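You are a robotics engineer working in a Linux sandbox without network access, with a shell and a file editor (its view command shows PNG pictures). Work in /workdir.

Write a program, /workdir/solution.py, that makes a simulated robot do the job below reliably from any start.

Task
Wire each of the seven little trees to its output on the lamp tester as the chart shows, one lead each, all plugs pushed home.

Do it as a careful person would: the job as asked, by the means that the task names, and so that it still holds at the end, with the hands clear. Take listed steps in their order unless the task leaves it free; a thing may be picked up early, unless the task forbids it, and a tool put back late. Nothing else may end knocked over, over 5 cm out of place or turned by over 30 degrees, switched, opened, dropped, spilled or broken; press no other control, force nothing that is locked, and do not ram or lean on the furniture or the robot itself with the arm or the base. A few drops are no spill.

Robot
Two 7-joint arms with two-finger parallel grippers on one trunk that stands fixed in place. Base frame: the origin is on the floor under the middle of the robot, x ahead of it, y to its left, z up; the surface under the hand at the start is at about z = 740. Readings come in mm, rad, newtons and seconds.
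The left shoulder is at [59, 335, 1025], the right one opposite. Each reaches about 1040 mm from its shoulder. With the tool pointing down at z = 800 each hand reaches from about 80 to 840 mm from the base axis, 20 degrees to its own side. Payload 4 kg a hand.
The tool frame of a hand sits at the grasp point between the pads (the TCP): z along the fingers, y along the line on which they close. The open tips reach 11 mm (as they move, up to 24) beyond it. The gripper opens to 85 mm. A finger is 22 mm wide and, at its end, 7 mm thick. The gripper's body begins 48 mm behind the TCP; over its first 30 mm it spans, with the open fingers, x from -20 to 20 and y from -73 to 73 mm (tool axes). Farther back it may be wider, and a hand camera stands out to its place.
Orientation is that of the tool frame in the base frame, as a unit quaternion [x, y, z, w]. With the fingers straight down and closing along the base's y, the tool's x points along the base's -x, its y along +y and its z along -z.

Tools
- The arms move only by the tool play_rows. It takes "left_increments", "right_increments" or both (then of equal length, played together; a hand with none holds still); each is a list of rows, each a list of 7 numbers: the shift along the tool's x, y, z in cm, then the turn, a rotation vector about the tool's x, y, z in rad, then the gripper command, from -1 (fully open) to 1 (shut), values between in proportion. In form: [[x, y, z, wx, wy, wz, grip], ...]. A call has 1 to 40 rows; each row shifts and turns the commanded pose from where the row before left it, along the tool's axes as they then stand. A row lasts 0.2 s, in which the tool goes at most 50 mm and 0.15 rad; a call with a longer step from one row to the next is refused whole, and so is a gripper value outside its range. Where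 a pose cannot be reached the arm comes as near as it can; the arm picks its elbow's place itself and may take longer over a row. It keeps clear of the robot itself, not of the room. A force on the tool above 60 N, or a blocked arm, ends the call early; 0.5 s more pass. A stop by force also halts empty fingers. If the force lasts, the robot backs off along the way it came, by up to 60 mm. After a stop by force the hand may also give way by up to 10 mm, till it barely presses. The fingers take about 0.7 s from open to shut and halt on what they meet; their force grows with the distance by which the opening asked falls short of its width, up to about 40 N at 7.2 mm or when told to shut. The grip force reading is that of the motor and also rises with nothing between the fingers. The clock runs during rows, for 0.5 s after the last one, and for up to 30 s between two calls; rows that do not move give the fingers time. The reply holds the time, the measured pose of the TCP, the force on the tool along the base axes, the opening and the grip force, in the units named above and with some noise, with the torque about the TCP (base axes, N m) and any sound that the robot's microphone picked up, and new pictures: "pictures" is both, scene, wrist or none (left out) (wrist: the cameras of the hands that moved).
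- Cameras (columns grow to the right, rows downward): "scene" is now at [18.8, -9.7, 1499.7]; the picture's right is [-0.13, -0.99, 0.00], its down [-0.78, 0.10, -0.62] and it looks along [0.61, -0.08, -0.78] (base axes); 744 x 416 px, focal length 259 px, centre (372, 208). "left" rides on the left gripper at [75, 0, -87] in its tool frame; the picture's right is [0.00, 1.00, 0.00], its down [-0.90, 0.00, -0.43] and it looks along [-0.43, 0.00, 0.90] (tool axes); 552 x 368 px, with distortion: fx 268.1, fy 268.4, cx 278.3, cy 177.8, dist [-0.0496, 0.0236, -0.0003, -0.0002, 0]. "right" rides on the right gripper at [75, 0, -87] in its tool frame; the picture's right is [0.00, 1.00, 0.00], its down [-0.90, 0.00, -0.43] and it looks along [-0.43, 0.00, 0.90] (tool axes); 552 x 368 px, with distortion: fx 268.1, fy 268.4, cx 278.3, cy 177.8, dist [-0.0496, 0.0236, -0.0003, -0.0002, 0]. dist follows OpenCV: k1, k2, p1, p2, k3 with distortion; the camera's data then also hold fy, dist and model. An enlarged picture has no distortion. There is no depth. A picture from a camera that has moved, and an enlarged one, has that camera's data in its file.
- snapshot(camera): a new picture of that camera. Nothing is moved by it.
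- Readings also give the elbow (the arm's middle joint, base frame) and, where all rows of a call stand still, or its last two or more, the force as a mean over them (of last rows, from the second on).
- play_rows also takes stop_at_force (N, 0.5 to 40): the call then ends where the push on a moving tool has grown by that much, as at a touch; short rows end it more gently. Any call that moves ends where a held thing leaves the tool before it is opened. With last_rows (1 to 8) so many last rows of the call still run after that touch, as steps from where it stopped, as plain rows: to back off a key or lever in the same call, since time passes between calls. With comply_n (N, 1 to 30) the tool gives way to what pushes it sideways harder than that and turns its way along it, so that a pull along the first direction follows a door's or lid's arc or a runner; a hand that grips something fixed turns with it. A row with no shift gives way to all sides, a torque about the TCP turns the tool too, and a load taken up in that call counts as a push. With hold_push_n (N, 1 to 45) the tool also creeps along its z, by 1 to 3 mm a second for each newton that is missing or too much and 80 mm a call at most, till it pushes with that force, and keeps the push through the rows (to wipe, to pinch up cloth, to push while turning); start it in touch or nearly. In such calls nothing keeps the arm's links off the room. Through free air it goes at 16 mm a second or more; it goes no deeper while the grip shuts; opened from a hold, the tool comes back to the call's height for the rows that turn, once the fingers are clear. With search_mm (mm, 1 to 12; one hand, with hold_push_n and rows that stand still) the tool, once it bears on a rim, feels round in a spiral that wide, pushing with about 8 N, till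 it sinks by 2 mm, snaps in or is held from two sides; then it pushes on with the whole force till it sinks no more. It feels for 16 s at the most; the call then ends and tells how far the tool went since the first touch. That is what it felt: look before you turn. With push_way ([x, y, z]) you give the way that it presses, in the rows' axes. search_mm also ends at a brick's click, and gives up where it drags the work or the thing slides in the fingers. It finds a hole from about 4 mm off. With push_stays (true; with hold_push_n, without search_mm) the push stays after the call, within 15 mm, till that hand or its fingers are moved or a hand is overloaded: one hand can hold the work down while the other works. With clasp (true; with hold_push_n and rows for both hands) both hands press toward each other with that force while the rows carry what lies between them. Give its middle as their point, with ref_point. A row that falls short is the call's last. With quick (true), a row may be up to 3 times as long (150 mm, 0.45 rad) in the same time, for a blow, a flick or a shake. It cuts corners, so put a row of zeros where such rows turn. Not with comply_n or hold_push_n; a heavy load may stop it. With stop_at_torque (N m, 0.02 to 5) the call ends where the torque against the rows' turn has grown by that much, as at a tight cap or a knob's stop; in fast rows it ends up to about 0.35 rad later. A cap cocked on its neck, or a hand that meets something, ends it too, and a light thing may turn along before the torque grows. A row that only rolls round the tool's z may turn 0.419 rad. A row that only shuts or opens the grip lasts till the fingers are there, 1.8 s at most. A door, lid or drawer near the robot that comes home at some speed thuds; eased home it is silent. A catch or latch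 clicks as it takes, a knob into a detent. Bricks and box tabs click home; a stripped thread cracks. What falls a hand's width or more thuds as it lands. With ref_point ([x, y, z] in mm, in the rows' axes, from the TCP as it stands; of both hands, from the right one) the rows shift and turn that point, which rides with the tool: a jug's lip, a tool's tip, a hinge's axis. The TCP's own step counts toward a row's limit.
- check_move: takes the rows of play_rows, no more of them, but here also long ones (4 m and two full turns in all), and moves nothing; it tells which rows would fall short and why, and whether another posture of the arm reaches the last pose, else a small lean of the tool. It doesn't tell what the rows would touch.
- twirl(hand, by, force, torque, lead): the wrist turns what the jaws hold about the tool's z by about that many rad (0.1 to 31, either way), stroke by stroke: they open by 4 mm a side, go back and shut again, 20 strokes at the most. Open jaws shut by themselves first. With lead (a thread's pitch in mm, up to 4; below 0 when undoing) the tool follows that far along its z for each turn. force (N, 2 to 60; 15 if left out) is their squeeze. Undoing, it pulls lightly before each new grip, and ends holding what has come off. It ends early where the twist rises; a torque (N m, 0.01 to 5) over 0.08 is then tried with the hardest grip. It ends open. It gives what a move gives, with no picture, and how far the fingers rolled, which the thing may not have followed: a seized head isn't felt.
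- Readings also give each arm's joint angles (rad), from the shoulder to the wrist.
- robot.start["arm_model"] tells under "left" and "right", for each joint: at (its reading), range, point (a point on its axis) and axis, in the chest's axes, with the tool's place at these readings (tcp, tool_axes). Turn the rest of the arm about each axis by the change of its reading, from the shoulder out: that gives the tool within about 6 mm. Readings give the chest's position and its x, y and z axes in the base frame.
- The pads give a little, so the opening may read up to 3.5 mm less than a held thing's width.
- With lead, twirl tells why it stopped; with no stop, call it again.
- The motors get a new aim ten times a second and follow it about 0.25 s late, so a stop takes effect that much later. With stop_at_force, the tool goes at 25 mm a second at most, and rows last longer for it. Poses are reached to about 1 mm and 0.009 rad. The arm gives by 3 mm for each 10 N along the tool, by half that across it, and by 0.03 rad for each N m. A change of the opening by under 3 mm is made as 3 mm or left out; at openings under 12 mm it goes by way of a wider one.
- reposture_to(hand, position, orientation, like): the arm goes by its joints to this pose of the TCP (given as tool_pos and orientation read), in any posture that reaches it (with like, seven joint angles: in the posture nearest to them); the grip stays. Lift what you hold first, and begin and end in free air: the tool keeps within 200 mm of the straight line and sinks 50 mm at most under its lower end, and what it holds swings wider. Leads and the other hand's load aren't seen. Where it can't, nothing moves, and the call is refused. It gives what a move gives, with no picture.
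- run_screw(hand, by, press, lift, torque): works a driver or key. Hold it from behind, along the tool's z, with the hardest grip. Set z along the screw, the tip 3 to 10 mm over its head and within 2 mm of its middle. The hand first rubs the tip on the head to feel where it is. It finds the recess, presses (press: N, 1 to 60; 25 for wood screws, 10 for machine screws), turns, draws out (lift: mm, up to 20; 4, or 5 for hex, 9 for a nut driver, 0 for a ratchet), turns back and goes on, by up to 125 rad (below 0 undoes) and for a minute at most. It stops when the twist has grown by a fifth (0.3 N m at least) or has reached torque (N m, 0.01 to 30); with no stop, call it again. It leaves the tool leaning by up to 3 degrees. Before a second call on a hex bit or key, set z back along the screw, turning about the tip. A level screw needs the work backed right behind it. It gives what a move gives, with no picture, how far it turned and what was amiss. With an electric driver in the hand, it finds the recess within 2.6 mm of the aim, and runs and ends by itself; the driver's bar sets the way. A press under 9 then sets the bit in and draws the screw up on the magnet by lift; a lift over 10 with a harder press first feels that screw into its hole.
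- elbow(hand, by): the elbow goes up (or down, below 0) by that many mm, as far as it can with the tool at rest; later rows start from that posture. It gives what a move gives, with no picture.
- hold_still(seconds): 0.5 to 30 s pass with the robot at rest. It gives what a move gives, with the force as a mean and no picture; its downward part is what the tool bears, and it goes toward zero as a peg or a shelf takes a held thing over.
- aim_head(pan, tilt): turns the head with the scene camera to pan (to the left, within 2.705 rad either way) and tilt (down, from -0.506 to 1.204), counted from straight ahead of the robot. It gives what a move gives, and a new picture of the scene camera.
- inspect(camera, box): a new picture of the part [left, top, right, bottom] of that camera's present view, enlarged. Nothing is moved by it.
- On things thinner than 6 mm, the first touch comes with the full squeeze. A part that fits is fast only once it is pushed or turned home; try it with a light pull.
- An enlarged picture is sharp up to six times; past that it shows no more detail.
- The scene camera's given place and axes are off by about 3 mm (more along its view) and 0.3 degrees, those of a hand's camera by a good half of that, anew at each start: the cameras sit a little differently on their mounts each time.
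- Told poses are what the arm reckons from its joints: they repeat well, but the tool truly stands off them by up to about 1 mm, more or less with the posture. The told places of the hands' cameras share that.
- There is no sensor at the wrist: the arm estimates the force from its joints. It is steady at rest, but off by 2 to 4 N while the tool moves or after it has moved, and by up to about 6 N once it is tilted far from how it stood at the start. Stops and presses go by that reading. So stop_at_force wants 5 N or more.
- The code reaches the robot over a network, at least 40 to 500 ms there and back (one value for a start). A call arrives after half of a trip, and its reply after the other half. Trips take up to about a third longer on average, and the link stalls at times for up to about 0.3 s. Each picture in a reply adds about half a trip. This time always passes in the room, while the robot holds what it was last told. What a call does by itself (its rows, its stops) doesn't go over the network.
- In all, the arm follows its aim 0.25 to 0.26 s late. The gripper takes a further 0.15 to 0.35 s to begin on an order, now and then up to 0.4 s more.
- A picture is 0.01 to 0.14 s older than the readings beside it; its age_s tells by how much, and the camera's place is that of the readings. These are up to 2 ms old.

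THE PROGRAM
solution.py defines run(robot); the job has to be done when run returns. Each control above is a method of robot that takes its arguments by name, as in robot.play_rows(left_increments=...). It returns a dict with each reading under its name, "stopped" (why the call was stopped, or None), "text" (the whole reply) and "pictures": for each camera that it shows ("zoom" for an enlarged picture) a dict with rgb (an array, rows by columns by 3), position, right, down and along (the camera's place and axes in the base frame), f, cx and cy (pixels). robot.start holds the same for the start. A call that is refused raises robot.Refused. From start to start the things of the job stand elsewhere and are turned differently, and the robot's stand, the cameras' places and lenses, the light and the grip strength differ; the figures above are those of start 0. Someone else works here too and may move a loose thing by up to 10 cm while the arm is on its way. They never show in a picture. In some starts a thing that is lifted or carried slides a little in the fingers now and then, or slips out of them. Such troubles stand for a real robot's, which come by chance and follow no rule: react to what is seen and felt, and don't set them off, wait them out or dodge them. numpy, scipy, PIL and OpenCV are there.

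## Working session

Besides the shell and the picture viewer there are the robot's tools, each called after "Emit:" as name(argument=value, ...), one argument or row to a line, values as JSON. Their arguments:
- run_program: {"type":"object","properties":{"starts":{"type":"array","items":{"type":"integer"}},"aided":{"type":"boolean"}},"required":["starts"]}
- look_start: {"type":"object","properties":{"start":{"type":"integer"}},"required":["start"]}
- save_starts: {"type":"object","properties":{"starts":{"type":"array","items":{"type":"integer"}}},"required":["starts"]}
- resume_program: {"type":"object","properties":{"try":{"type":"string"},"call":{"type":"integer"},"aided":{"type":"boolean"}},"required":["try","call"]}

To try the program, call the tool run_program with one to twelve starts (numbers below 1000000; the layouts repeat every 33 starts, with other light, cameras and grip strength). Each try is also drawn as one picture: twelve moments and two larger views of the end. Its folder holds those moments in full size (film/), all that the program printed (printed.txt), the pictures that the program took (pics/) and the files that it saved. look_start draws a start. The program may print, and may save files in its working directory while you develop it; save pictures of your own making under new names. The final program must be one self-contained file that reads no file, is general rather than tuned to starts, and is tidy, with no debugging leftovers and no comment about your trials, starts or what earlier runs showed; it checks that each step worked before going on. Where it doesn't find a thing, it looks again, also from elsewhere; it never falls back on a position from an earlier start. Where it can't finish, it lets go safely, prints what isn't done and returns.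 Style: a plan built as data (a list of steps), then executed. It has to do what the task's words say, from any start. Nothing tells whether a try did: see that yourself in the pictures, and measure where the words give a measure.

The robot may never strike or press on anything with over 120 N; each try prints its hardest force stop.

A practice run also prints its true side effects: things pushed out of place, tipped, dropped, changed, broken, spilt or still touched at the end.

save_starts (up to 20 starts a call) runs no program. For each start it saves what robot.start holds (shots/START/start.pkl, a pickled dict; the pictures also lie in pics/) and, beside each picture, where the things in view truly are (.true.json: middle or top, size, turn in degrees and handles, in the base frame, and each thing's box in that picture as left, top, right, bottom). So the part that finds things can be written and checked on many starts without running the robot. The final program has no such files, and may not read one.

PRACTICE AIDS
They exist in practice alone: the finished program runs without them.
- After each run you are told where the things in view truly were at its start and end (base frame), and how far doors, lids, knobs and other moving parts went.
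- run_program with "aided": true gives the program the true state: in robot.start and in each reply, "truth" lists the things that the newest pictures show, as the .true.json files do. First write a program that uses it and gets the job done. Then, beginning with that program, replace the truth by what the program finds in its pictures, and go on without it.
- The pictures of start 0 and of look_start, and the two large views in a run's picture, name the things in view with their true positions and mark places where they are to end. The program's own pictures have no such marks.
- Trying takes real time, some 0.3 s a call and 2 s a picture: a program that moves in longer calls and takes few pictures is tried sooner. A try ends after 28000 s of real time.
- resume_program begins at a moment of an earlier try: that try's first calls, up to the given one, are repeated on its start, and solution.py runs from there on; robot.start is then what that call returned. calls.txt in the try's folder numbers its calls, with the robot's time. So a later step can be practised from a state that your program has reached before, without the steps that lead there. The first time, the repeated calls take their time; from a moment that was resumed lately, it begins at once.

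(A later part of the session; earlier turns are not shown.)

View /workdir/runs/045_start44/film.png

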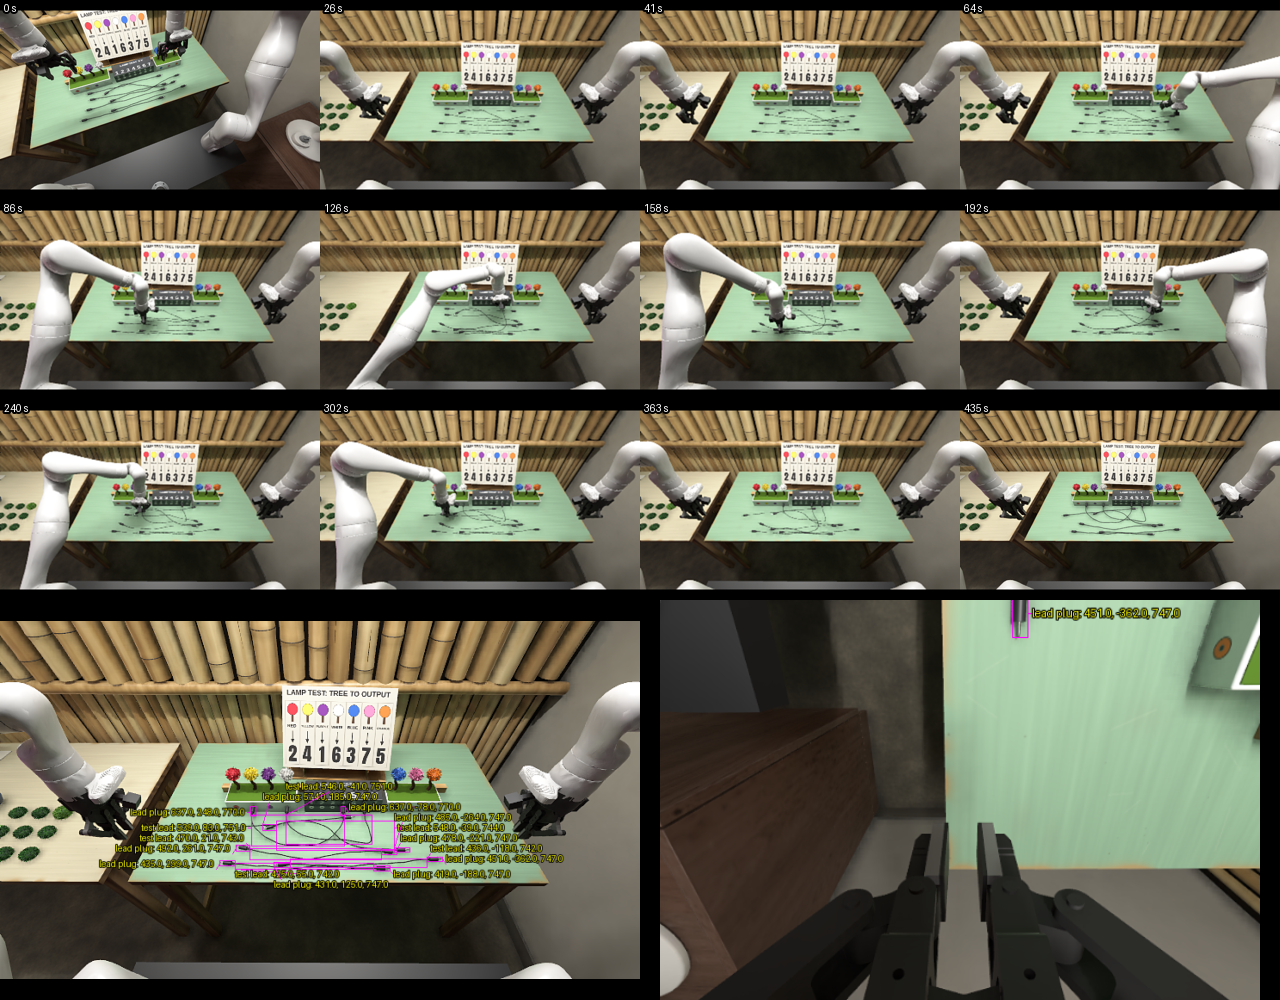

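```bash
cd /workdir; cat src/z_debug.py; cat src/f_job.py
```

```text
# ======== development only
import pickle, time, traceback
np.set_printoptions(precision=2, suppress=True, linewidth=170)
_STATE = {"n": 0, "t": 0.0, "s": 0}
def LOG(*a):
    with open("log.txt", "a") as f:
        print(f"#{_STATE['n']} {_STATE['t']:.0f}s", *[round(float(v), 2) if isinstance(v, (float, np.floating)) else v for v in a], file=f)
_print = print
def print(*a, **k):
    if "file" not in k:
        LOG("!!", *a)
        _STATE["s"] += 1
        if _STATE["s"] > 3 and "All seven" not in a[0]: return
        a = (f"#{_STATE['n']}",) + tuple(str(v).replace("push a plug home into socket", "").replace(" of the", "")[:110] for v in a)
    _print(*a, **k)

class _Spy:
    def __init__(s, robot):
        s.robot, s.start, s.Refused = robot, robot.start, robot.Refused
    def __getattr__(s, name):
        def call(**k):
            r = getattr(s.robot, name)(**k)
            _STATE["n"] += 1
            _STATE["t"] = r.get("t", _STATE["t"])
            if name == "play_rows":
                h = "left" if "left_increments" in k else "right"
                extra = [l for l in r["text"].split("\n") if not l.startswith(("left_", "right_", "chest", "head", "t:", "left joints", "right joints", "stops so", "stopped"))]
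                with open("moves.txt", "a") as f:
                    _print(_STATE["n"], r["t"], h[0], len(k[h + "_increments"]), r[h + "_tool_pos"], r[h + "_force"], r[h + "_grip_width"], np.round(r[h + "_joint angles"], 1).tolist(), (r["stopped"] or "").split("; the commanded")[0], *extra, file=f)
            return r
        return call

def _draw(view, plugs):
    im = np.ascontiguousarray(np.clip(view.rgb, 0, 255).astype(np.uint8))
    cols = [(255,0,0),(0,0,255),(255,0,255),(255,140,0),(0,200,255),(255,255,0),(140,0,200),(255,255,255)] * 4
    px = lambda p: tuple(int(round(v)) for v in view.pixel(slide_to_height(p, view.eye, PLUG_Z)[:2])[::-1])
    done, n = set(), 0
    for k, p in enumerate(plugs):
        if p.cord is not None and id(p) not in done:
            done.add(id(p.partner)); cv2.polylines(im, [np.int32([px(q) for q in p.cord])], False, cols[n], 1, cv2.LINE_AA); n += 1
        cv2.line(im, px(p.point(0.)), px(p.point(34.)), (255,60,60), 1, cv2.LINE_AA); cv2.circle(im, px(p.place), 2, (0,255,0), -1)
        if not p.socket: cv2.putText(im, "%.0f" % p.sureness, px(p.point(20.) + [14, 10, 0]), 0, .4, (0,0,120), 1, cv2.LINE_AA)
    return im

_survey, _pictures = Bench.survey, Bench.table_pictures
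def _table_pictures(self):
    self.cams = _pictures(self)
    return self.cams
def _survey2(self):
    t = time.process_time()
    scene = _survey(self)
    im = _draw(scene.view, scene.plugs)
    cv2.putText(im, "#%d" % _STATE["n"], (5, 25), 0, .8, (255, 0, 0), 2)
    cv2.imwrite("sv%03d.jpg" % _STATE["n"], im[:, :, ::-1])
    pickle.dump(dict(cams=self.cams, boxes=[dict(vars(b)) for b in self.boxes], middle=self.middle, head=self.head,
                     wired=[[(self.boxes.index(s.box), s.index) for s in w] for w in self.connections],
                     hands=[(0, h.camera_shift) for h in self.hands], err=vars(self.head_error)), open("sv%03d.pkl" % _STATE["n"], "wb"))
    LOG("survey", len(scene.plugs), *[(b.place[:2].round(1).tolist(), round(float(np.degrees(b.yaw)), 1)) for b in self.boxes])
    return scene
Bench.survey, Bench.table_pictures = _survey2, _table_pictures

_run, _plan = run, make_plan
def SNAP(hand, name):
    if SNAPS:
        for _ in range(SNAPS if name in ("top", "over") else 1):
            hand.robot.inspect(camera="scene", box=[250, 110, 560, 310] if hand.side < 0 else [184, 110, 494, 310]); LOG("snap", name, _STATE["t"], hand.pose.place, hand.pose.pitch)
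def make_plan(bench):
    plan = _plan(bench)
    LOG("plan", [s.socket.index + 1 for s in plan[3::2]])
    return plan[:STEPS]
def run(robot):
    try:
        _run(_Spy(robot))
    except Exception:
        LOG(traceback.format_exc()); _print(traceback.format_exc()[-600:])

RESUME = None
_find = Bench.find_things
def _find2(self):
    if RESUME is None:
        return _find(self)
    import base64, zlib
    d = pickle.loads(zlib.decompress(base64.b64decode(RESUME)))
    self.middle, self.head, self.boxes = d["middle"], {**d["head"], "rgb": np.zeros((416, 744, 3))}, new_boxes()
    for bx, v in zip(self.boxes, d["boxes"]): vars(bx).update(v); bx.looks = np.float32(bx.looks)
    self.connections = sorted((tuple(Socket(self.boxes[i], k) for i, k in sorted(w)) for w in d["wired"]), key=self.turn_of)
    vars(self.head_error).update(d["err"]); next(self.head_angles)
    for h, (_, cs) in zip(self.hands, d["hands"]): h.camera_shift, h.opening = cs, OPEN
Bench.find_things = _find2
# ---------------------------------------------------------------- the work

class Bench:
    """The robot at the bench, with what it knows of the things there."""

    def __init__(self, robot):
        self.robot = robot
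        self.hands = [Hand(robot, "left"), Hand(robot, "right")]
        self.head = self.middle = self.boxes = self.scene = None
        self.connections, self.setbacks = [], []
        self.head_angles, self.head_error = cycle(HEAD_ANGLES), HeadError()

    # ---- looking

    def zoom(self, depths, heights, widths):
        """An enlarged head picture of a region, given from the middle of the row of boxes."""
        points = np.array([self.middle + [x, y, z] for x, z in zip(depths, heights) for y in widths])
        pixels = project(self.head, points).clip(0, self.head["rgb"].shape[1::-1])
        box = [int(v) for v in (*pixels.min(0), *pixels.max(0))]
        return self.robot.inspect(camera="scene", box=box)["pictures"]["zoom"]

    def table_pictures(self):
        return [self.zoom((-300, 100), (TABLE, TABLE + 70), widths) for widths in ((-20, 560), (-560, 20))]

    def turn_head(self):
        """Look at the table from the next of some angles."""
        pan, tilt = next(self.head_angles)
        self.head = self.robot.aim_head(pan=pan, tilt=tilt)["pictures"]["scene"]

    def find_things(self):
        """Find the boxes, and read from the chart which output belongs to which tree's socket."""
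        for hand in self.hands:
            hand.opening = OPEN
            hand.park()
        for _ in HEAD_ANGLES:
            self.turn_head()
            view = View.level([self.head], TROUGH_TOP * UP, 0.0, (350, 950), (-700, 700), 4.0)
            red, green, blue = np.moveaxis(view.rgb, -1, 0)
            lawn = view.place(*np.nonzero((green > 2 * blue) & (green > 1.15 * red) & (green > 50)))
            if len(lawn) < 100:
                continue
            self.middle = np.array([np.percentile(lawn[:, 0], 5), np.percentile(lawn[:, 1], [2, 98]).mean(), 0])
            cams = self.table_pictures()
            self.boxes = find_boxes(cams, self.middle)
            chart = read_chart(self.zoom((130, 330), (TABLE + 20, TABLE + 390), (-300, 300)))
            if self.boxes and chart:
                tester, *troughs = self.boxes
                trees = [Socket(box, k) for box in troughs for k in range(box.count)]
                unlike = [[np.linalg.norm(ring_colour(cams, tree) - colour) for colour, _ in chart] for tree in trees]
                self.connections = [(Socket(tester, chart[c][1] - 1), trees[t])
                                    for t, c in zip(*linear_sum_assignment(unlike))]
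                self.connections.sort(key=self.turn_of)
                return
        raise Mishap("the boxes and the chart were not found")

    def turn_of(self, connection):
        """Each hand fills its farthest output first, while there is room to lean over the nearer ones."""
        output, tree = connection
        side = best_hand(self.hands, tree).side
        return -side, side * output.place[1]

    def survey(self):
        """With the hands out of the way, see where the boxes and all leads are now."""
        for hand in self.hands:
            hand.park()
        cams = self.table_pictures()
        for box in self.boxes:
            if not follow_box(cams, box):
                raise Mishap(f"the {box.name} is not to be seen")
            box.filled = {k for k in box.filled if not looks_empty(cams, Socket(box, k))}
            box.snapped &= box.filled
        view = TableView.level(cams, at_height(self.middle, PLUG_Z), 0.0,
                               (-LEADS_DEPTH, 120), (-LEADS_HALF_WIDTH, LEADS_HALF_WIDTH)).mapped(self.boxes)
        seated = [seated_plug(Socket(box, k)) for box in self.boxes for k in sorted(box.filled)]
        shown = [slide_to_height(plug.place, view.eye, PLUG_Z) for plug in seated]
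        plugs = seated + [plug for plug in view.plugs()
                          if all(np.linalg.norm(plug.place - place) > 18 for place in shown)]
        plugs = pair_plugs(view, plugs, self.connections, self.scene.plugs if self.scene else [])
        self.scene = Scene(self.boxes, view, plugs, self.setbacks)
        return self.scene

    def hover(self, hand, place, yaw):
        """Look at the table from above a place."""
        above = Pose(at_height(place, HOVER_Z), yaw).moved(-25)
        while not above.clear_of(self.boxes, 8):
            above = above.moved(up=12)
        hand.move(above.at(max(above.place[2], TREE_TOP + 35)), above, look=True)
        view = TableView.level([hand.camera], at_height(place, PLUG_Z), yaw, (-75, 50), (-60, 60), 0.5)
        return view.mapped(self.boxes)

    # ---- handling plugs and cords

    def take(self, grasp):
        """Take a loose plug by its body and lift it."""
        hand, seen = grasp.hand, grasp.plug
        self.setbacks.append(seen.place)
        hand.opening = OPEN
        expected = Plug(self.head_error.corrected(seen.place), seen.yaw)
        view = self.hover(hand, expected.place, seen.yaw)
        near = [plug for plug in view.plugs() if plug.lies_as(expected, self.head_error.doubt)]
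        if not near:
            raise Mishap("the plug is not where it was")
        grasp = replace(grasp, plug=min(near, key=lambda plug: np.linalg.norm(plug.place - expected.place)))
        LOG("hover", (grasp.plug.place - expected.place)[:2], wrap(grasp.plug.yaw - seen.yaw), grasp.plug.doubtful)
        self.head_error.learn(seen.place, grasp.plug.place)

        landing, hand.opening = grasp.pose(grasp.landing), grasp.opening
        hand.move(landing.drawn_back(hand.pose.place[2] - GRASP_Z - 10), landing.drawn_back(16))
        hand.feel(landing.drawn_back(-9))
        height = (hand.pose.drawn_back(-FINGER_TIPS).place[2] - grasp.dip) - TABLE
        LOG("touch", height, grasp.shallow)
        if height > 3 * CORD_RADIUS:
            raise Mishap("the fingers came down on something")
        on_cord = height > CORD_RADIUS + 0.3
        grasp.shallow |= on_cord
        landing, grip = (grasp.pose(along).moved(up=np.clip(height - 2 * CORD_RADIUS * on_cord, -1.2, 1.2))
                         for along in (grasp.landing, GRIP_AT))
        hand.move(landing)
        if grasp.landing != GRIP_AT:
            hand.set_opening(OPEN)
            if hand.feel(grip, force=8):
                raise Mishap("the fingers could not slide to the plug")
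        hand.set_opening(SHUT)
        if not hand.holds_plug:
            raise Mishap("the fingers did not close on the plug alone")
        hand.depth = grasp.depth
        if grasp.way_out is not None:
            grip = replace(grip, place=grip.place + grasp.way_out + UP)
            if hand.feel(grip, force=10):
                raise Mishap("the lead is caught")
            SNAP(hand, "out")
        hand.move(grip.drawn_back(CARRY_Z - GRASP_Z), stride=15)
        if not hand.holds_plug:
            raise Mishap("the plug slipped")
        self.setbacks.pop()

    def draw_out(self, hand, landing):
        """Hoist a lead from under the others, and trail its lower plug on the table to the landing."""
        start, down = hand.pose, touchdown(landing)
        tops = [hand.hoisted(place) for place in np.linspace(start.place, down.place, 9)]
        if hand.feel(next(top for top in tops if hand.ease(top) > 0), force=9, stride=14):
            self.setbacks.append(start.place)
            hand.move(start, stride=28)
            raise Mishap("the lead is caught or has slipped")
        SNAP(hand, "top")
        hand.move(tops[-1], stride=8, slack=40)
        SNAP(hand, "over")
        hand.move(hand.hoisted(down.moved(-TRAIL_LENGTH).place, TRAIL_Z), stride=11, slack=40)
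        SNAP(hand, "trail")

    def way_to(self, hand, goal):
        """The poses by which a plug is carried to above a goal, passing well in front of the boxes."""
        start, end = hand.pose, replace(goal.at(CARRY_Z), yaw=hand.own_yaw(goal.yaw))
        for back in span(0, 160, 20):
            way = [replace(pose, place=pose.place - [back * share, 0, 0])
                   for pose, share in ((start, 1.0), (end, 0.5))] + [end]
            path = [step for a, b in zip([start] + way, way) for step in a.steps_to(b, 20)]
            if all(step.clear_of(self.boxes, 0) and step.moved(25).clear_of(self.boxes, 0) for step in path[1:]):
                break
        return way

    def plug_in(self, hand, socket):
        """Push the plug in this hand home into a socket, and let go of it."""
        yaw, lean = socket.box.yaw, plan_lean(hand, socket)
        guess = self.head_error.corrected(socket.place)
        before = seated_pose(guess, yaw, lean, hand.depth).moved(-42)
        hand.move(*self.way_to(hand, before), stride=28, slack=5)
        hand.move(before, stride=12, look=True)
        if not hand.holds_plug:
            raise Mishap("the plug slipped")
        centre_camera(hand)
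        place = find_socket(hand, socket, guess)
        self.head_error.learn(socket.place, place)
        home = seated_pose(place, yaw, lean, hand.depth)
        hand.move(home.moved(-30), home.moved(BODY_END - PIN_END - 4), stride=8)
        hand.heard_snap = False
        hand.push(30, search_mm=5)
        LOG("push", hand.heard_snap, local(hand.pose.place, home.place, yaw), hand.pose.place[2] - home.place[2], "lean", lean, "cam", hand.camera_shift)
        if not hand.heard_snap and local(hand.pose.place, home.place, yaw)[0] < -7:
            hand.move(hand.pose.moved(-30), stride=8)
            raise Mishap(f"the pin did not find {socket}")
        socket.mark(snapped=hand.heard_snap)
        self.setbacks.clear()
        hand.set_opening(OPEN)
        hand.move(seated_pose(place, yaw, lean).moved(BEHIND_PLUG - GRIP_AT), stride=10)
        self.press(hand, socket)

    def press(self, hand, socket):
        """With the fingers as a fork round the cord, press on the back of a plug; a stiff one is wiggled home first."""
        start = hand.pose
        for force in (32, 45, 32):
            snapped = socket.snapped
            hand.set_opening(FORK)
            touched = hand.feel(start.moved(36), stride=2.5)
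            if touched:
                hand.push(25 if snapped else force, wiggle=0.0 if snapped else 1.5)
                LOG("press", hand.heard_snap, local(hand.pose.place, socket.place, socket.box.yaw), hand.reply[hand.name + "_force"], hand.width)
                hand.back_off()
            hand.set_opening(OPEN)
            socket.mark(snapped=touched and hand.heard_snap)
            if snapped or not touched:
                break
            hand.move(start, stride=10, slack=5)
        if not socket.snapped:
            raise Mishap("the plug has not snapped home")

    def pull(self, pull):
        """Pinch a cord and pull it."""
        hand, start, cord = pull.hand, pull.way[0], pull.plug.cord
        LOG("pull", hand.name, *[(p.place.round().tolist(), round(p.yaw, 1)) for p in pull.way])
        self.setbacks.append(start.place)
        hand.opening = PINCH
        expected = self.head_error.corrected(start.place)
        view = self.hover(hand, expected, start.yaw)
        piece = cord[np.linalg.norm(cord - at_height(start.place, CORD_Z), axis=1) < 22]
        across = span(-6, 6, 0.5)
        shifts = expected - start.place + across[:, None] * leftward(start.yaw)
        cover = view.sample(blur(view.cords, 3), slide_to_height(piece + shifts[:, None], view.eye, PLUG_Z)).mean(1)
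        best = (cover - 0.02 * abs(across)).argmax()
        if cover[best] < 0.35:
            raise Mishap("the cord is not where it was")
        start = replace(start, place=start.place + shifts[best])
        hand.move(start.at(hand.pose.place[2] - 10), start.moved(up=20))
        hand.feel(start.moved(up=-3))
        hand.move(hand.pose.moved(up=0.7))
        hand.set_opening(SHUT)
        LOG("pinch", hand.width, hand.pose.place, cover[best])
        if not hand.holds or hand.width > 2 * CORD_RADIUS + 0.5:
            raise Mishap("the fingers did not close on one cord")
        if hand.feel(start.moved(up=4), *pull.way[1:], force=8, stride=8):
            raise Mishap("the cord is caught or has slipped")
        hand.set_opening(PINCH)

    def rake(self, place):
        """Feel for a box's face at this place, lower the fingertips along it, and draw out the cord before it."""
        face = Pose(at_height(self.head_error.corrected(place), TABLE + 17), 0.0, pitch=RAKE_PITCH)
        hand, start = best_hand(self.hands, face), face.drawn_back(FINGER_TIPS).moved(-25)
        self.setbacks.append(place)
        hand.opening = SLIM
        hand.move(start.drawn_back(75).at(TREE_TOP + 45), start.drawn_back(75), start.drawn_back(25), start)
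        hand.feel(start.moved(20), stride=3)
        LOG("rake", hand.name, place, hand.pose.place - start.place)
        hand.feel(hand.pose.moved(-2.5), hand.pose.moved(-2.5, up=-17), stride=3)
        LOG("rake down", hand.pose.place - start.place)
        if hand.feel(hand.pose.moved(up=1), hand.pose.moved(-RAKE_LENGTH, up=1), force=8):
            raise Mishap("the cord is caught")
        hand.move(hand.pose.moved(12, up=25))

    def let_go(self):
        """Bring the hands to rest, with what they held laid on the table."""
        for hand in self.hands:
            if hand.holds and hand.pose.place[2] > GRASP_Z + 8:
                low = replace(hand.pose, lean=0.0, pitch=0.0).at(CARRY_Z)
                while not low.at(GRASP_Z).clear_of(self.boxes, 45):
                    low = replace(low, place=low.place - [15, 0, 0])
                hand.play(hand.rows([low, low.at(GRASP_Z + 25)], 20, rest=0))
                hand.feel(low.at(GRASP_Z))
            if hand.opening == SHUT:
                hand.set_opening(OPEN)
            try:
                hand.park()
            except Mishap as trouble:
                print(f"bring the hands to rest: {trouble}")

    # ---- the steps of the plan

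    def steady(self, box):
        """Push a light box gently against the rail behind it, so that it does not give way to the plugs."""
        hand = best_hand(self.hands, box)
        hand.opening = WIDE
        face = Pose(at_height(self.head_error.corrected(box.place), box.top - 22), 0.0, pitch=-0.25).drawn_back(11)
        before = face.moved(-32 - WIDE / 2 * abs(np.tan(box.yaw)))
        hand.move(before.at(TREE_TOP + 45), before)
        box.steady = hand.feel(face.moved(35), force=14, stride=3)
        LOG("steady", box.name, box.steady, hand.pose.place - face.place, hand.reply[hand.name + "_force"])
        hand.move(hand.pose.moved(-25))

    def press_home(self, socket):
        """Come down behind a plug that sits in its socket, and press it the rest of the way."""
        hand = best_hand(self.hands, socket)
        lean = plan_lean(hand, socket)
        if lean is None:
            raise Mishap(f"no hand reaches {socket}")
        behind = seated_pose(self.head_error.corrected(socket.place), socket.box.yaw, lean).moved(BEHIND_PLUG - GRIP_AT)
        hand.opening, hand.heard_snap = OPEN, False
        hand.move(behind.drawn_back(70).at(TREE_TOP + 45), behind.drawn_back(70), behind.drawn_back(25))
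        if hand.feel(behind, force=8):
            raise Mishap("the fingers came down on something")
        self.press(hand, socket)

    def begin_lead(self, socket, mate, choosy):
        """Plug in the first end of an unused lead; if that can't be taken as it lies, move it first.

        While choosy, leads are also moved lest they get shut in, or lest the hands have to pass one on.
        """
        scene, finisher = self.scene, best_hand(self.hands, mate)
        if not scene.unused:
            self.turn_head()
            raise Mishap("no unused lead is to be seen")
        for plug in filter(scene.beside_box, scene.unused):
            if grasp := plan_grasp(scene, plug, best_hand(self.hands, plug)):
                return self.shift(grasp, grasp.hand)
        if choosy and (plugs := [plug for plug in scene.unused if stranded(scene, self.hands, plug)]):
            return self.free(plugs)
        later = [pair for pair in self.connections if socket not in pair and not any(end.filled for end in pair)]
        grasp, landing = choose_lead(scene, self.hands, [(socket, mate)] + later)
        if not grasp or choosy and grasp.hand is not finisher and plan_lean(finisher, socket) is not None:
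            return self.free([plug for plug in scene.unused if finisher.side * np.sin(plug.yaw) > 0] or scene.unused)
        if not grasp.fit_to_plug_in:
            return self.shift(grasp, grasp.hand)
        LOG("first", socket, grasp.hand.name, grasp.plug.place, grasp.plug.yaw, grasp.landing, grasp.lean, grasp.cost, "to", landing.place, landing.yaw)
        self.take(grasp)
        self.draw_out(grasp.hand, landing)
        self.plug_in(grasp.hand, socket)

    def finish_lead(self, socket, begun):
        """Plug in the loose end of a begun lead; if that can't be taken as it lies, either hand lays it down anew."""
        hand, plug = best_hand(self.hands, socket), begun.partner
        if plug and plug.sureness > 6:
            grasp = choose_grasp(self.scene, self.hands, plug, socket)
            LOG("second", socket, plug.place, plug.yaw, plug.sureness, grasp and (grasp.hand.name, grasp.landing, grasp.lean, round(grasp.cost)))
            if grasp:
                self.take(grasp)
                return self.plug_in(grasp.hand, socket)
            for giver in sorted(self.hands, key=lambda other: other is not hand):
                if grasp := plan_grasp(self.scene, plug, giver):
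                    return self.shift(grasp, hand)
        if not plug and begun.overhangs:
            if swing := best_pull(self.scene, self.hands, swings(self.scene, begun, hand.side)):
                return self.pull(swing)
        self.free([plug or loose_end(begun)])

    def free(self, plugs):
        """Tug one of these plugs into the open by its cord; a cord too close to a box for that is raked out."""
        if tug := best_pull(self.scene, self.hands, (tug for plug in plugs for tug in tugs(self.scene, plug))):
            return self.pull(tug)
        self.rake(choose_rake(self.scene, plugs))

    def shift(self, grasp, taker):
        """Take a plug and lay it down in the open, for the same hand or the other."""
        hand, spot = grasp.hand, choose_spot(self.scene, grasp, taker)
        LOG("shift", grasp.plug.place, hand.name, spot.place, spot.yaw)
        self.take(grasp)
        spot = spot.at(PLUG_Z + hand.depth)
        if hand.feel(*self.way_to(hand, spot), spot.moved(up=22), stride=8):
            self.setbacks.append(grasp.plug.place)
            raise Mishap("the lead is caught or has slipped")
        hand.feel(spot)
        hand.set_opening(OPEN)


@dataclass
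class Steady:
    """A step: set a box against the rail."""
    box: Box
    tries: int = 0

    @property
    def done(self):
        return self.box.steady

    def work(self, bench):
        bench.steady(self.box)

    def __str__(self):
        return f"set the {self.box.name} against the rail"


@dataclass
class Fill:
    """A step: push a plug home into socket; its lead's other plug belongs in mate."""
    socket: Socket
    mate: Socket
    tries: int = 0

    @property
    def done(self):
        return self.socket.snapped

    def work(self, bench):
        if self.socket.filled:
            bench.press_home(self.socket)
        elif self.mate.filled:
            bench.finish_lead(self.socket, bench.scene.seated(self.mate))
        else:
            bench.begin_lead(self.socket, self.mate, choosy=self.tries <= TRIES // 2)

    def __str__(self):
        return f"push a plug home into {self.socket}"


def make_plan(bench):
    """First the boxes, then two steps for each tree: its output, and the tree itself."""
    return [Steady(box) for box in bench.boxes] + [
        step for output, tree in bench.connections for step in (Fill(output, tree), Fill(tree, output))]


def succeeds(bench, name, action):
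    """Whether an action went through; after one that did not, the hands are brought to rest."""
    try:
        action(bench)
    except (Mishap, bench.robot.Refused) as trouble:
        print(f"{name}: {trouble}")
        bench.let_go()
        return False
    return True


def surveyed(bench):
    """Whether the table could be seen, with the head at one angle or another."""
    for _ in HEAD_ANGLES:
        if succeeds(bench, "look at the table", Bench.survey):
            return True
        bench.turn_head()
    return False


def carry_out(bench, plan):
    """Look, and work at the first step that is not done. One that fails too often waits for the next round."""
    while surveyed(bench):
        step = min((step for step in plan if not step.done), key=lambda step: step.tries // TRIES, default=None)
        if step is None or step.tries == TRIES * ROUNDS:
            return
        step.tries += 1
        succeeds(bench, step, step.work)


def run(robot):
    bench = Bench(robot)
    try:
        bench.find_things()
    except (Mishap, robot.Refused) as trouble:
        print(f"Nothing is wired: {trouble}")
        return
    plan = make_plan(bench)
    carry_out(bench, plan)
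    bench.let_go()
    undone = [step for step in plan if not step.done]
    for step in undone:
        print(f"Not done: {step}")
    if not undone:
        print("All seven trees are wired.")
```

```bash
cd /workdir; cat src/e_choices.py
```

```text
# ---------------------------------------------------------------- what to take, and how

@dataclass
class Scene:
    """What one look of the head camera showed."""
    boxes: list
    view: TableView
    plugs: list
    setbacks: list

    def seated(self, socket):
        return next(plug for plug in self.plugs if plug.socket == socket)

    @property
    def unused(self):
        return [plug for plug in self.plugs if not plug.begun]

    def other_plugs(self, *plugs):
        """All plugs but these, as level points with their radius."""
        return np.concatenate([np.zeros((0, 3))] + [
            np.c_[other.point(span(-22, 26, 4))[:, :2], [4, 4, 4] + [7] * 6 + [5, 2, 2, 2]]
            for other in self.plugs if other not in plugs])

    @cached_property
    def tails(self):
        """The seated plugs and the stiff first part of their cords, as level points with their radius."""
        return np.concatenate([np.zeros((0, 3))] + [
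            cord_points(plug.point(span(-44, 12, 7))) for plug in self.plugs if plug.socket])

    def other_cords(self, plug):
        """The cords of all other leads, as level points with their radius."""
        return np.concatenate([np.zeros((0, 3))] + [
            cord_points(other.cord) for other in self.plugs if other not in (plug, plug.partner)])

    def other_leads(self, plug):
        return np.r_[self.other_plugs(plug), self.other_cords(plug)]

    @cached_property
    def edge_room(self):
        """A map of how far the table's edge, or a box, is from each point."""
        return ndimage.distance_transform_edt(np.pad(self.view.on_table, 1))[1:-1, 1:-1] * self.view.step

    def setbacks_near(self, place):
        """How often a try to take hold of something here has failed."""
        return sum(np.linalg.norm((place - other)[:2]) < 12 for other in self.setbacks)

    def depth(self, points):
        """How far points lie in front of the row of boxes."""
        return np.mean([box.place[0] for box in self.boxes]) - np.asarray(points)[..., 0]

    def beside_box(self, plug):
        """Whether a plug lies so far back that its cord may run round a box's corner, or under it."""
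        return self.depth(plug.place) < 0


def cord_points(cord):
    points = np.concatenate([cord, (cord[1:] + cord[:-1]) / 2])
    return np.c_[points[:, :2], np.full(len(points), CORD_RADIUS)]


def distances(points, others):
    """How far each point is from the nearest of the others, seen from above."""
    return cKDTree(others[:, :2]).query(points[..., :2])[0]


def room_for_fingers(others, place, yaw, opening):
    """The gap between fingers that come down here and the nearest of the other things."""
    beyond = abs(local(others, place, yaw)) - [FINGER_WIDTH / 2, opening / 2 + FINGER_THICKNESS]
    return np.min(beyond.max(1) - others[:, 2], initial=50.0)


@dataclass
class Grasp:
    """The fingers come down at landing along the plug, and from there slide to its body.

    In a shallow grasp their tips stay above the cords beside the plug. Near a box the hand leans away from it.
    Before it is lifted, the plug is drawn along the table by way_out, from under a cord or from beside a box.
    """
    hand: Hand
    plug: Plug
    landing: float
    opening: float
    shallow: bool
    lean: float
    way_out: np.ndarray = None
    fit_to_plug_in: bool = True
    cost: float = 0.0

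    @property
    def dip(self):
        """How much lower the one finger ends than the middle between the tips."""
        return 14 * abs(np.sin(self.lean))

    @property
    def depth(self):
        height = max(self.dip + 1, (2 * CORD_RADIUS + 0.5) * self.shallow)
        return FINGER_TIPS - (PLUG_RADIUS - height) / np.cos(self.lean)

    def pose(self, along):
        return Pose(self.plug.point(along), self.plug.yaw, self.lean).drawn_back(self.depth)


def plan_grasp(scene, plug, hand):
    """How this hand can take a loose plug without catching another cord; None if it cannot.

    A begun lead was laid down last, so the cords that cross it run under it.
    """
    plugs = scene.other_plugs(plug)
    things = np.r_[scene.other_leads(plug), cord_points(plug.cord[12:])]
    along, across = local(things, plug.place, plug.yaw).T
    crossings = along[abs(across) < 5]

    def crossed(low, high):
        return bool(((crossings > low) & (crossings < high)).any())

    def room_to_slide(others, landing):
        return min(room_for_fingers(others, plug.point(along), plug.yaw, OPEN)
                   for along in np.linspace(landing, GRIP_AT, 4))

    def possible(pose):
        return (hand.reaches(pose) and hand.reaches(replace(pose, lean=0.0).at(HOVER_Z))
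                and pose.clear_of(scene.boxes))

    setbacks = scene.setbacks_near(plug.place)
    options = []
    for landing, opening, usable, cost in ((GRIP_AT, OPEN, not crossed(-26, 8), 0),
                                           (-36, PINCH, not crossed(-50, -12), 25),
                                           (41, SLIM, not crossed(12, 55), 30)):
        room = room_for_fingers(plugs, plug.point(landing), plug.yaw, opening)
        shallow = room_for_fingers(things, plug.point(landing), plug.yaw, opening) < 1.5
        if (usable or plug.begun) and room > -1 and room_to_slide(scene.tails, landing) > -1 and setbacks < 2:
            leaning = (Grasp(hand, plug, landing, opening, shallow, lean) for lean in GRASP_LEANS)
            grasp = next((g for g in leaning if possible(g.pose(landing)) and possible(g.pose(GRIP_AT))), None)
            if grasp:
                if scene.beside_box(plug):
                    grasp.way_out = (scene.depth(plug.place) - 70) * ahead(0)
                elif landing <= GRIP_AT and crossed(-14, 32) and not plug.begun:
                    grasp.way_out = (crossings[crossings > -14].min() - PIN_END - 22) * ahead(plug.yaw)
                grasp.fit_to_plug_in = abs(grasp.lean) < 0.25 and not crossed(-15, 15)
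                shoved = max(0.0, -room_to_slide(plugs, landing)) if landing > GRIP_AT else 0.0
                grasp.cost = (cost + 40 * shallow + 15 * (max(0.0, 3 - room) + shoved) + 100 * abs(grasp.lean)
                              + 50 * (setbacks + plug.doubtful + crossed(-30, 32)))
                options.append(grasp)
    return min(options, key=lambda grasp: grasp.cost, default=None)


def seated_pose(place, yaw, lean, depth=GRASP_Z - PLUG_Z):
    """The pose of a hand whose plug, held so deep, is home in a socket at this place."""
    return Pose(place - (BODY_END - GRIP_AT) * ahead(yaw), yaw, lean).drawn_back(depth)


def plan_lean(hand, socket):
    """The lean with which this hand reaches a socket between the plugs; None if there is none.

    It is the least that leaves some reach in reserve for the push, or else the most that clears the box.
    """
    box = socket.box
    poses = [seated_pose(socket.place, box.yaw, lean) for lean in -hand.side * span(0, 0.75, 0.05)]
    pose = next((pose for pose in poses if hand.reaches(pose.moved(PUSH_RESERVE))), poses[-1])
    neighbours = np.array([box.socket(k) - BODY_END * ahead(box.yaw) for k in box.filled if k != socket.index])
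    gaps = np.linalg.norm(pose.hull()[:, None] - neighbours.reshape(-1, 3), axis=2)
    return pose.lean if hand.reaches(pose) and np.all(gaps > PLUG_RADIUS + 4) else None


def best_hand(hands, thing):
    """The hand that reaches a plug, a socket or a box most easily."""
    return min(hands, key=lambda hand: np.linalg.norm(thing.place - hand.shoulder))


def free_spots(scene, lead, anchor):
    """Where on the table a plug may lie, its cord running to anchor: (places, yaws, how crowded)."""
    places = grid(scene.depth(np.zeros(3)) - span(70, 230, 10), span(-510, 510, 15), [PLUG_Z])
    ways = (places - anchor) * [1, 1, 0]
    axes = places[:, None] + span(-45, 30, 15)[:, None] * (ways / np.linalg.norm(ways, axis=1)[:, None])[:, None]
    crowding = (4 * (60 - distances(axes, scene.other_plugs(*lead)).min(1)).clip(0)
                + 2 * (35 - distances(axes, scene.other_cords(lead[0])).min(1)).clip(0)
                + 8 * (55 - scene.view.sample(scene.edge_room, axes).min(1)).clip(0))
    return places, np.arctan2(ways[:, 1], ways[:, 0]), crowding + (abs(places[:, 1]) - 450).clip(0)


def can_take_at(scene, hand, pose):
    return (hand.reaches(pose) and hand.reaches(pose.at(HOVER_Z)) and pose.clear_of(scene.boxes, 15)
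            and 0.3 < hand.side * hand.own_yaw(pose.yaw) < 3.5)


def touchdown(landing):
    """Where a hanging plug starts down from, to slide and roll to this landing as its cord is laid."""
    return replace(landing, place=landing.moved(TRAIL_SLIDE).place - TRAIL_ROLL * ahead(0))


def choose_landing(scene, grasp, socket):
    """Where a hoisted lead's lower plug is best set down, to be taken later: (cost, pose); None if nowhere."""
    hand, anchor = grasp.hand, socket.place - 75 * ahead(socket.box.yaw)
    places, yaws, costs = free_spots(scene, (grasp.plug, grasp.plug.partner), anchor)
    slack = LAID_LENGTH - np.linalg.norm(places - anchor, axis=1)
    costs += 1.2 * slack + 3 * (abs(scene.depth(places) - 155) - 15).clip(0)
    for k in np.argsort(costs):
        pose = Pose(at_height(places[k], GRASP_Z), yaws[k])
        if slack[k] > 0 and can_take_at(scene, hand, pose) and hand.ease(hand.hoisted(touchdown(pose).place)) > 0:
            return costs[k], pose
    return None


def loop_between(*sockets):
    """About where the cord of a lead between two sockets will lie: on half an ellipse."""
    first, second = (seated_plug(socket).point(CONE_END) for socket in sockets)
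    half = (first - second) / 2
    depth = np.sqrt(max(0.0, 2 * ((CORD_LENGTH + 15) / np.pi) ** 2 - half @ half))
    turns = np.linspace(0, np.pi, 50)[:, None]
    return second + half + np.cos(turns) * half - np.sin(turns) * [depth, 0, 0]


def edge_risks(scene, leads):
    """For each lead, how much hoisting it now adds to the risk that a lead falls off the table.

    It may push those that it touches, so of two such leads the one nearer to the edge should go first.
    """
    outlines = [np.concatenate([np.r_[plug.cord, plug.point(span(CONE_END, PIN_END, 5))] for plug in lead])
                for lead in leads]
    reaches = np.array([scene.depth(outline).max() for outline in outlines])
    return [3 * sum(max(0.0, other_reach - max(reach, 170)) for other, other_reach in zip(outlines, reaches)
                    if distances(other, outline).min() < 14) - 25 * max(0.0, reach - 256)
            for outline, reach in zip(outlines, reaches)]


def choose_lead(scene, hands, connections):
    """The best unused lead for the first of these pairs of sockets: (grasp of one plug, landing of the other).

    Each finished lead covers a part of the table, so the choice leaves for every later pair a lead
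    with a plug in the open. A lead whose far end is not in sight, and may lie on a box, goes first.
    The hand on the tree's side comes before the other. Both results are None if no lead can be taken.
    """
    leads = []
    for plug in scene.unused:
        if not any(plug in lead for lead in leads):
            leads.append([plug, plug.partner] if plug.partner else [plug])
    grasps = [[grasp for plug in lead for hand in hands if (grasp := plan_grasp(scene, plug, hand))] for lead in leads]
    loops = [loop_between(*pair)[:, :2] for pair in connections]
    finishers = [best_hand(hands, mate) for _, mate in connections]

    def trouble(grasp, turn):
        body = grasp.plug.point(span(-25, 15, 10))[:, None, :2]
        gap = min((np.linalg.norm(body - loop, axis=2).min() for loop in loops[:turn]), default=np.inf)
        covered = 400 * np.exp(-(gap / 22) ** 2)
        awkward = (grasp.cost + 100 * (not grasp.fit_to_plug_in)) / (2 if turn else 1)  # the table clears in time
        return awkward + covered + 5000 * (grasp.hand is not finishers[turn])

    troubles = np.array([[min([500] + [trouble(grasp, turn) for grasp in ways]) + 400 * (len(lead) == 1)
                          for lead, ways in zip(leads, grasps)] for turn in range(len(connections))])
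    socket, options = connections[0][0], []
    for k, (ways, risk) in enumerate(zip(grasps, edge_risks(scene, leads))):
        later = np.delete(troubles[1:], k, axis=1)
        for grasp in ways:
            lean = plan_lean(grasp.hand, socket)
            landing = lean is not None and choose_landing(scene, grasp, socket)
            if landing:
                cost = trouble(grasp, 0) + risk + landing[0] + 200 * abs(lean) + 0.1 * scene.depth(grasp.plug.place)
                options.append((cost + later[linear_sum_assignment(later)].sum(), grasp, landing[1]))
    return min(options, key=lambda option: option[0])[1:] if options else (None, None)


def choose_grasp(scene, hands, plug, socket):
    """The best grasp of this plug that is fit for plugging it into the socket; None if there is none."""
    options = []
    for hand in hands:
        grasp, lean = plan_grasp(scene, plug, hand), plan_lean(hand, socket)
        if grasp and grasp.fit_to_plug_in and lean is not None:
            options.append((grasp.cost + 60 * abs(lean) + 20 * abs(hand.own_yaw(plug.yaw)), grasp))
    return min(options, key=lambda option: option[0])[1] if options else None


def choose_spot(scene, grasp, taker):
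    """A free spot on the table, away from where a grasped plug lay, at which the taker can take it.

    An unused lead may lie under others, so its plug is not taken back over them.
    """
    plug = grasp.plug
    anchor = plug.cord[-1] if plug.begun else plug.cord[len(plug.cord) // 3]
    places, yaws, costs = free_spots(scene, (plug,), anchor)
    travel = np.linalg.norm(places - plug.place, axis=1)
    costs += 0.3 * travel + 1000 * (travel < 50)
    if plug.begun:
        slack = LAID_LENGTH - np.linalg.norm(places - anchor, axis=1)
        costs += 0.5 * slack + 1000 * (slack < 0) + 300 * (0.6 - taker.side * np.sin(yaws)).clip(0)
    else:
        costs += 3 * (-local(places, plug.place, plug.yaw)[:, 0]).clip(0)
    for k in np.argsort(costs):
        pose = Pose(at_height(places[k], GRASP_Z), yaws[k])
        if can_take_at(scene, taker, pose) and grasp.hand.reaches(pose) and grasp.hand.reaches(pose.at(CARRY_Z)):
            return pose
    raise Mishap("there is no free spot on the table")


@dataclass
class Pull:
    """A hand pinches a plug's cord at the first of these poses, and takes it through the others."""
    cost: float
    plug: Plug
    way: list
    hand: Hand = None


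def pinches(scene, plug, first, last):
    """Where the fingers have room on a part of a plug's cord: (cost, length of cord up to there, pose along it)."""
    cord, others = plug.cord, scene.other_leads(plug)
    apart = others[distances(others, cord_points(cord)) > 3]  # the rest may be traces of this same cord
    for k in range(int(first / CORD_STRIDE), min(int(last / CORD_STRIDE), len(cord) - 2)):
        way = cord[k + 2] - cord[k - 2]
        pose = Pose(at_height(cord[k], GRASP_Z), np.arctan2(way[1], way[0]))
        if room_for_fingers(apart, pose.place, pose.yaw, PINCH) > -1:
            room = room_for_fingers(others, pose.place, pose.yaw, PINCH)
            yield 4 * max(0.0, 5 - room) + 40 * scene.setbacks_near(pose.place), k * CORD_STRIDE, pose


def best_pull(scene, hands, pulls):
    """The cheapest of these pulls that a hand can make, with its fingers either way round; None if there is none."""
    options = [Pull(pull.cost + abs(hand.own_yaw(pull.way[0].yaw + turn)), pull.plug,
                    [replace(pose, yaw=pose.yaw + turn) for pose in pull.way], hand)
               for pull in pulls for hand in hands for turn in (0, np.pi)]
    for pull in sorted(options, key=lambda option: option.cost):
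        hand, poses = pull.hand, [pull.way[0].at(HOVER_Z), *pull.way]
        if (np.ptp([hand.own_yaw(pose.yaw) for pose in poses]) < 3.6
                and all(hand.reaches(pose) and pose.clear_of(scene.boxes, 1) for pose in poses)):
            return pull
    return None


def trailing(plug, leader, length):
    """Where a plug lies once its cord is held at leader, that far from it."""
    way = at_height(plug.place - leader, 0)
    return Plug(plug.place - way * max(0.0, 1 - length / np.linalg.norm(way)), np.arctan2(way[1], way[0]))


def tugs(scene, plug):
    """The pulls that draw a plug by its cord into the open, away from other leads and from the boxes."""
    others = scene.other_leads(plug)
    fixed = np.concatenate([np.zeros((0, 3))] + [
        other.cord for other in scene.plugs if other.socket and other is not plug.partner])
    for cost, length, start in pinches(scene, plug, 28, 340 if plug.begun else 250):
        tether = 0.85 * (len(plug.cord) * CORD_STRIDE - length) if plug.begun else np.inf
        for swerve in span(-1, 1, 0.5):
            drawn = plug
            for travel in span(20, 160, 20):
                end = replace(start, yaw=start.yaw + swerve).moved(travel, up=8)
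                drawn = trailing(drawn, end.place, length - CONE_END)
                if (np.linalg.norm((end.place - plug.cord[-1])[:2]) < tether and not drawn.lies_as(plug, 40)
                        and 60 < scene.depth(end.place) < 245):
                    body = drawn.point(span(CONE_END, PIN_END, 10))
                    room = min(distances(body, others).min(), scene.view.sample(scene.edge_room, body).min() - 35)
                    snags = (distances(np.linspace(start.place, end.place, int(travel / 10) + 1), fixed) < 12).sum()
                    effort = length / 8 + travel / 14 + 16 * abs(swerve)
                    yield Pull(cost + effort + 3 * max(0.0, 25 - room) + 25 * snags, plug, [start, end])


def stranded(scene, hands, plug):
    """Whether both plugs of this lead lie too close to the boxes to be taken, where later plugs would shut it in."""
    return plug.partner and all(scene.depth(end.place) < 45 and not plan_grasp(scene, end, best_hand(hands, end))
                                for end in (plug, plug.partner))


def choose_rake(scene, plugs):
    """Where along the boxes the fingertips best come down behind one of these plugs' cords: a point on the faces."""
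    in_the_way, options = np.r_[scene.other_plugs(), scene.tails], []
    for plug in plugs:
        for k, point in enumerate(plug.cord[4:-4]):
            depth = scene.depth(point)
            way = point + np.outer(depth - span(10, RAKE_ROOM + RAKE_LENGTH, 6), ahead(0))
            room = distances(way, in_the_way).min()
            if RAKE_ROOM < depth < RAKE_LENGTH and room > 22:
                cost = k + 3 * max(0.0, 35 - depth) + 2 * max(0.0, 35 - room) + 20 * scene.setbacks_near(way[0])
                options.append((cost, point + depth * ahead(0)))
    if not options:
        raise Mishap("no cord can be pinched or raked")
    return min(options, key=lambda option: option[0])[1]


def loose_end(begun):
    """A stand-in for a begun lead's unseen plug, at the end of as much of its cord as is known."""
    way = begun.cord[-1] - begun.cord[-3:][0]
    yaw = np.arctan2(way[1], way[0])
    return Plug(begun.cord[-1] - CONE_END * ahead(yaw), yaw, partner=begun, cord=begun.cord[::-1])


def swings(scene, begun, side):
    """The pulls that fetch up a begun lead's plug from over the table's edge, and lay its cord to this side."""
    front = Pose(begun.point(CONE_END), begun.yaw).moved(-100)
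    for cost, length, start in pinches(scene, begun, 150, 330):
        top = front.moved(up=min(0.7 * length, 170) + FINGER_TIPS)
        aside = side * np.sqrt((0.9 * length) ** 2 - 100 ** 2)
        way = [start, replace(top, yaw=begun.yaw + np.pi),
               *(replace(pose, yaw=side * np.pi / 2)
                 for pose in (top.moved(left=0.3 * aside, up=-15), front.moved(left=aside).at(GRASP_Z + 4)))]
        yield Pull(cost - length / 7, begun, way)
```

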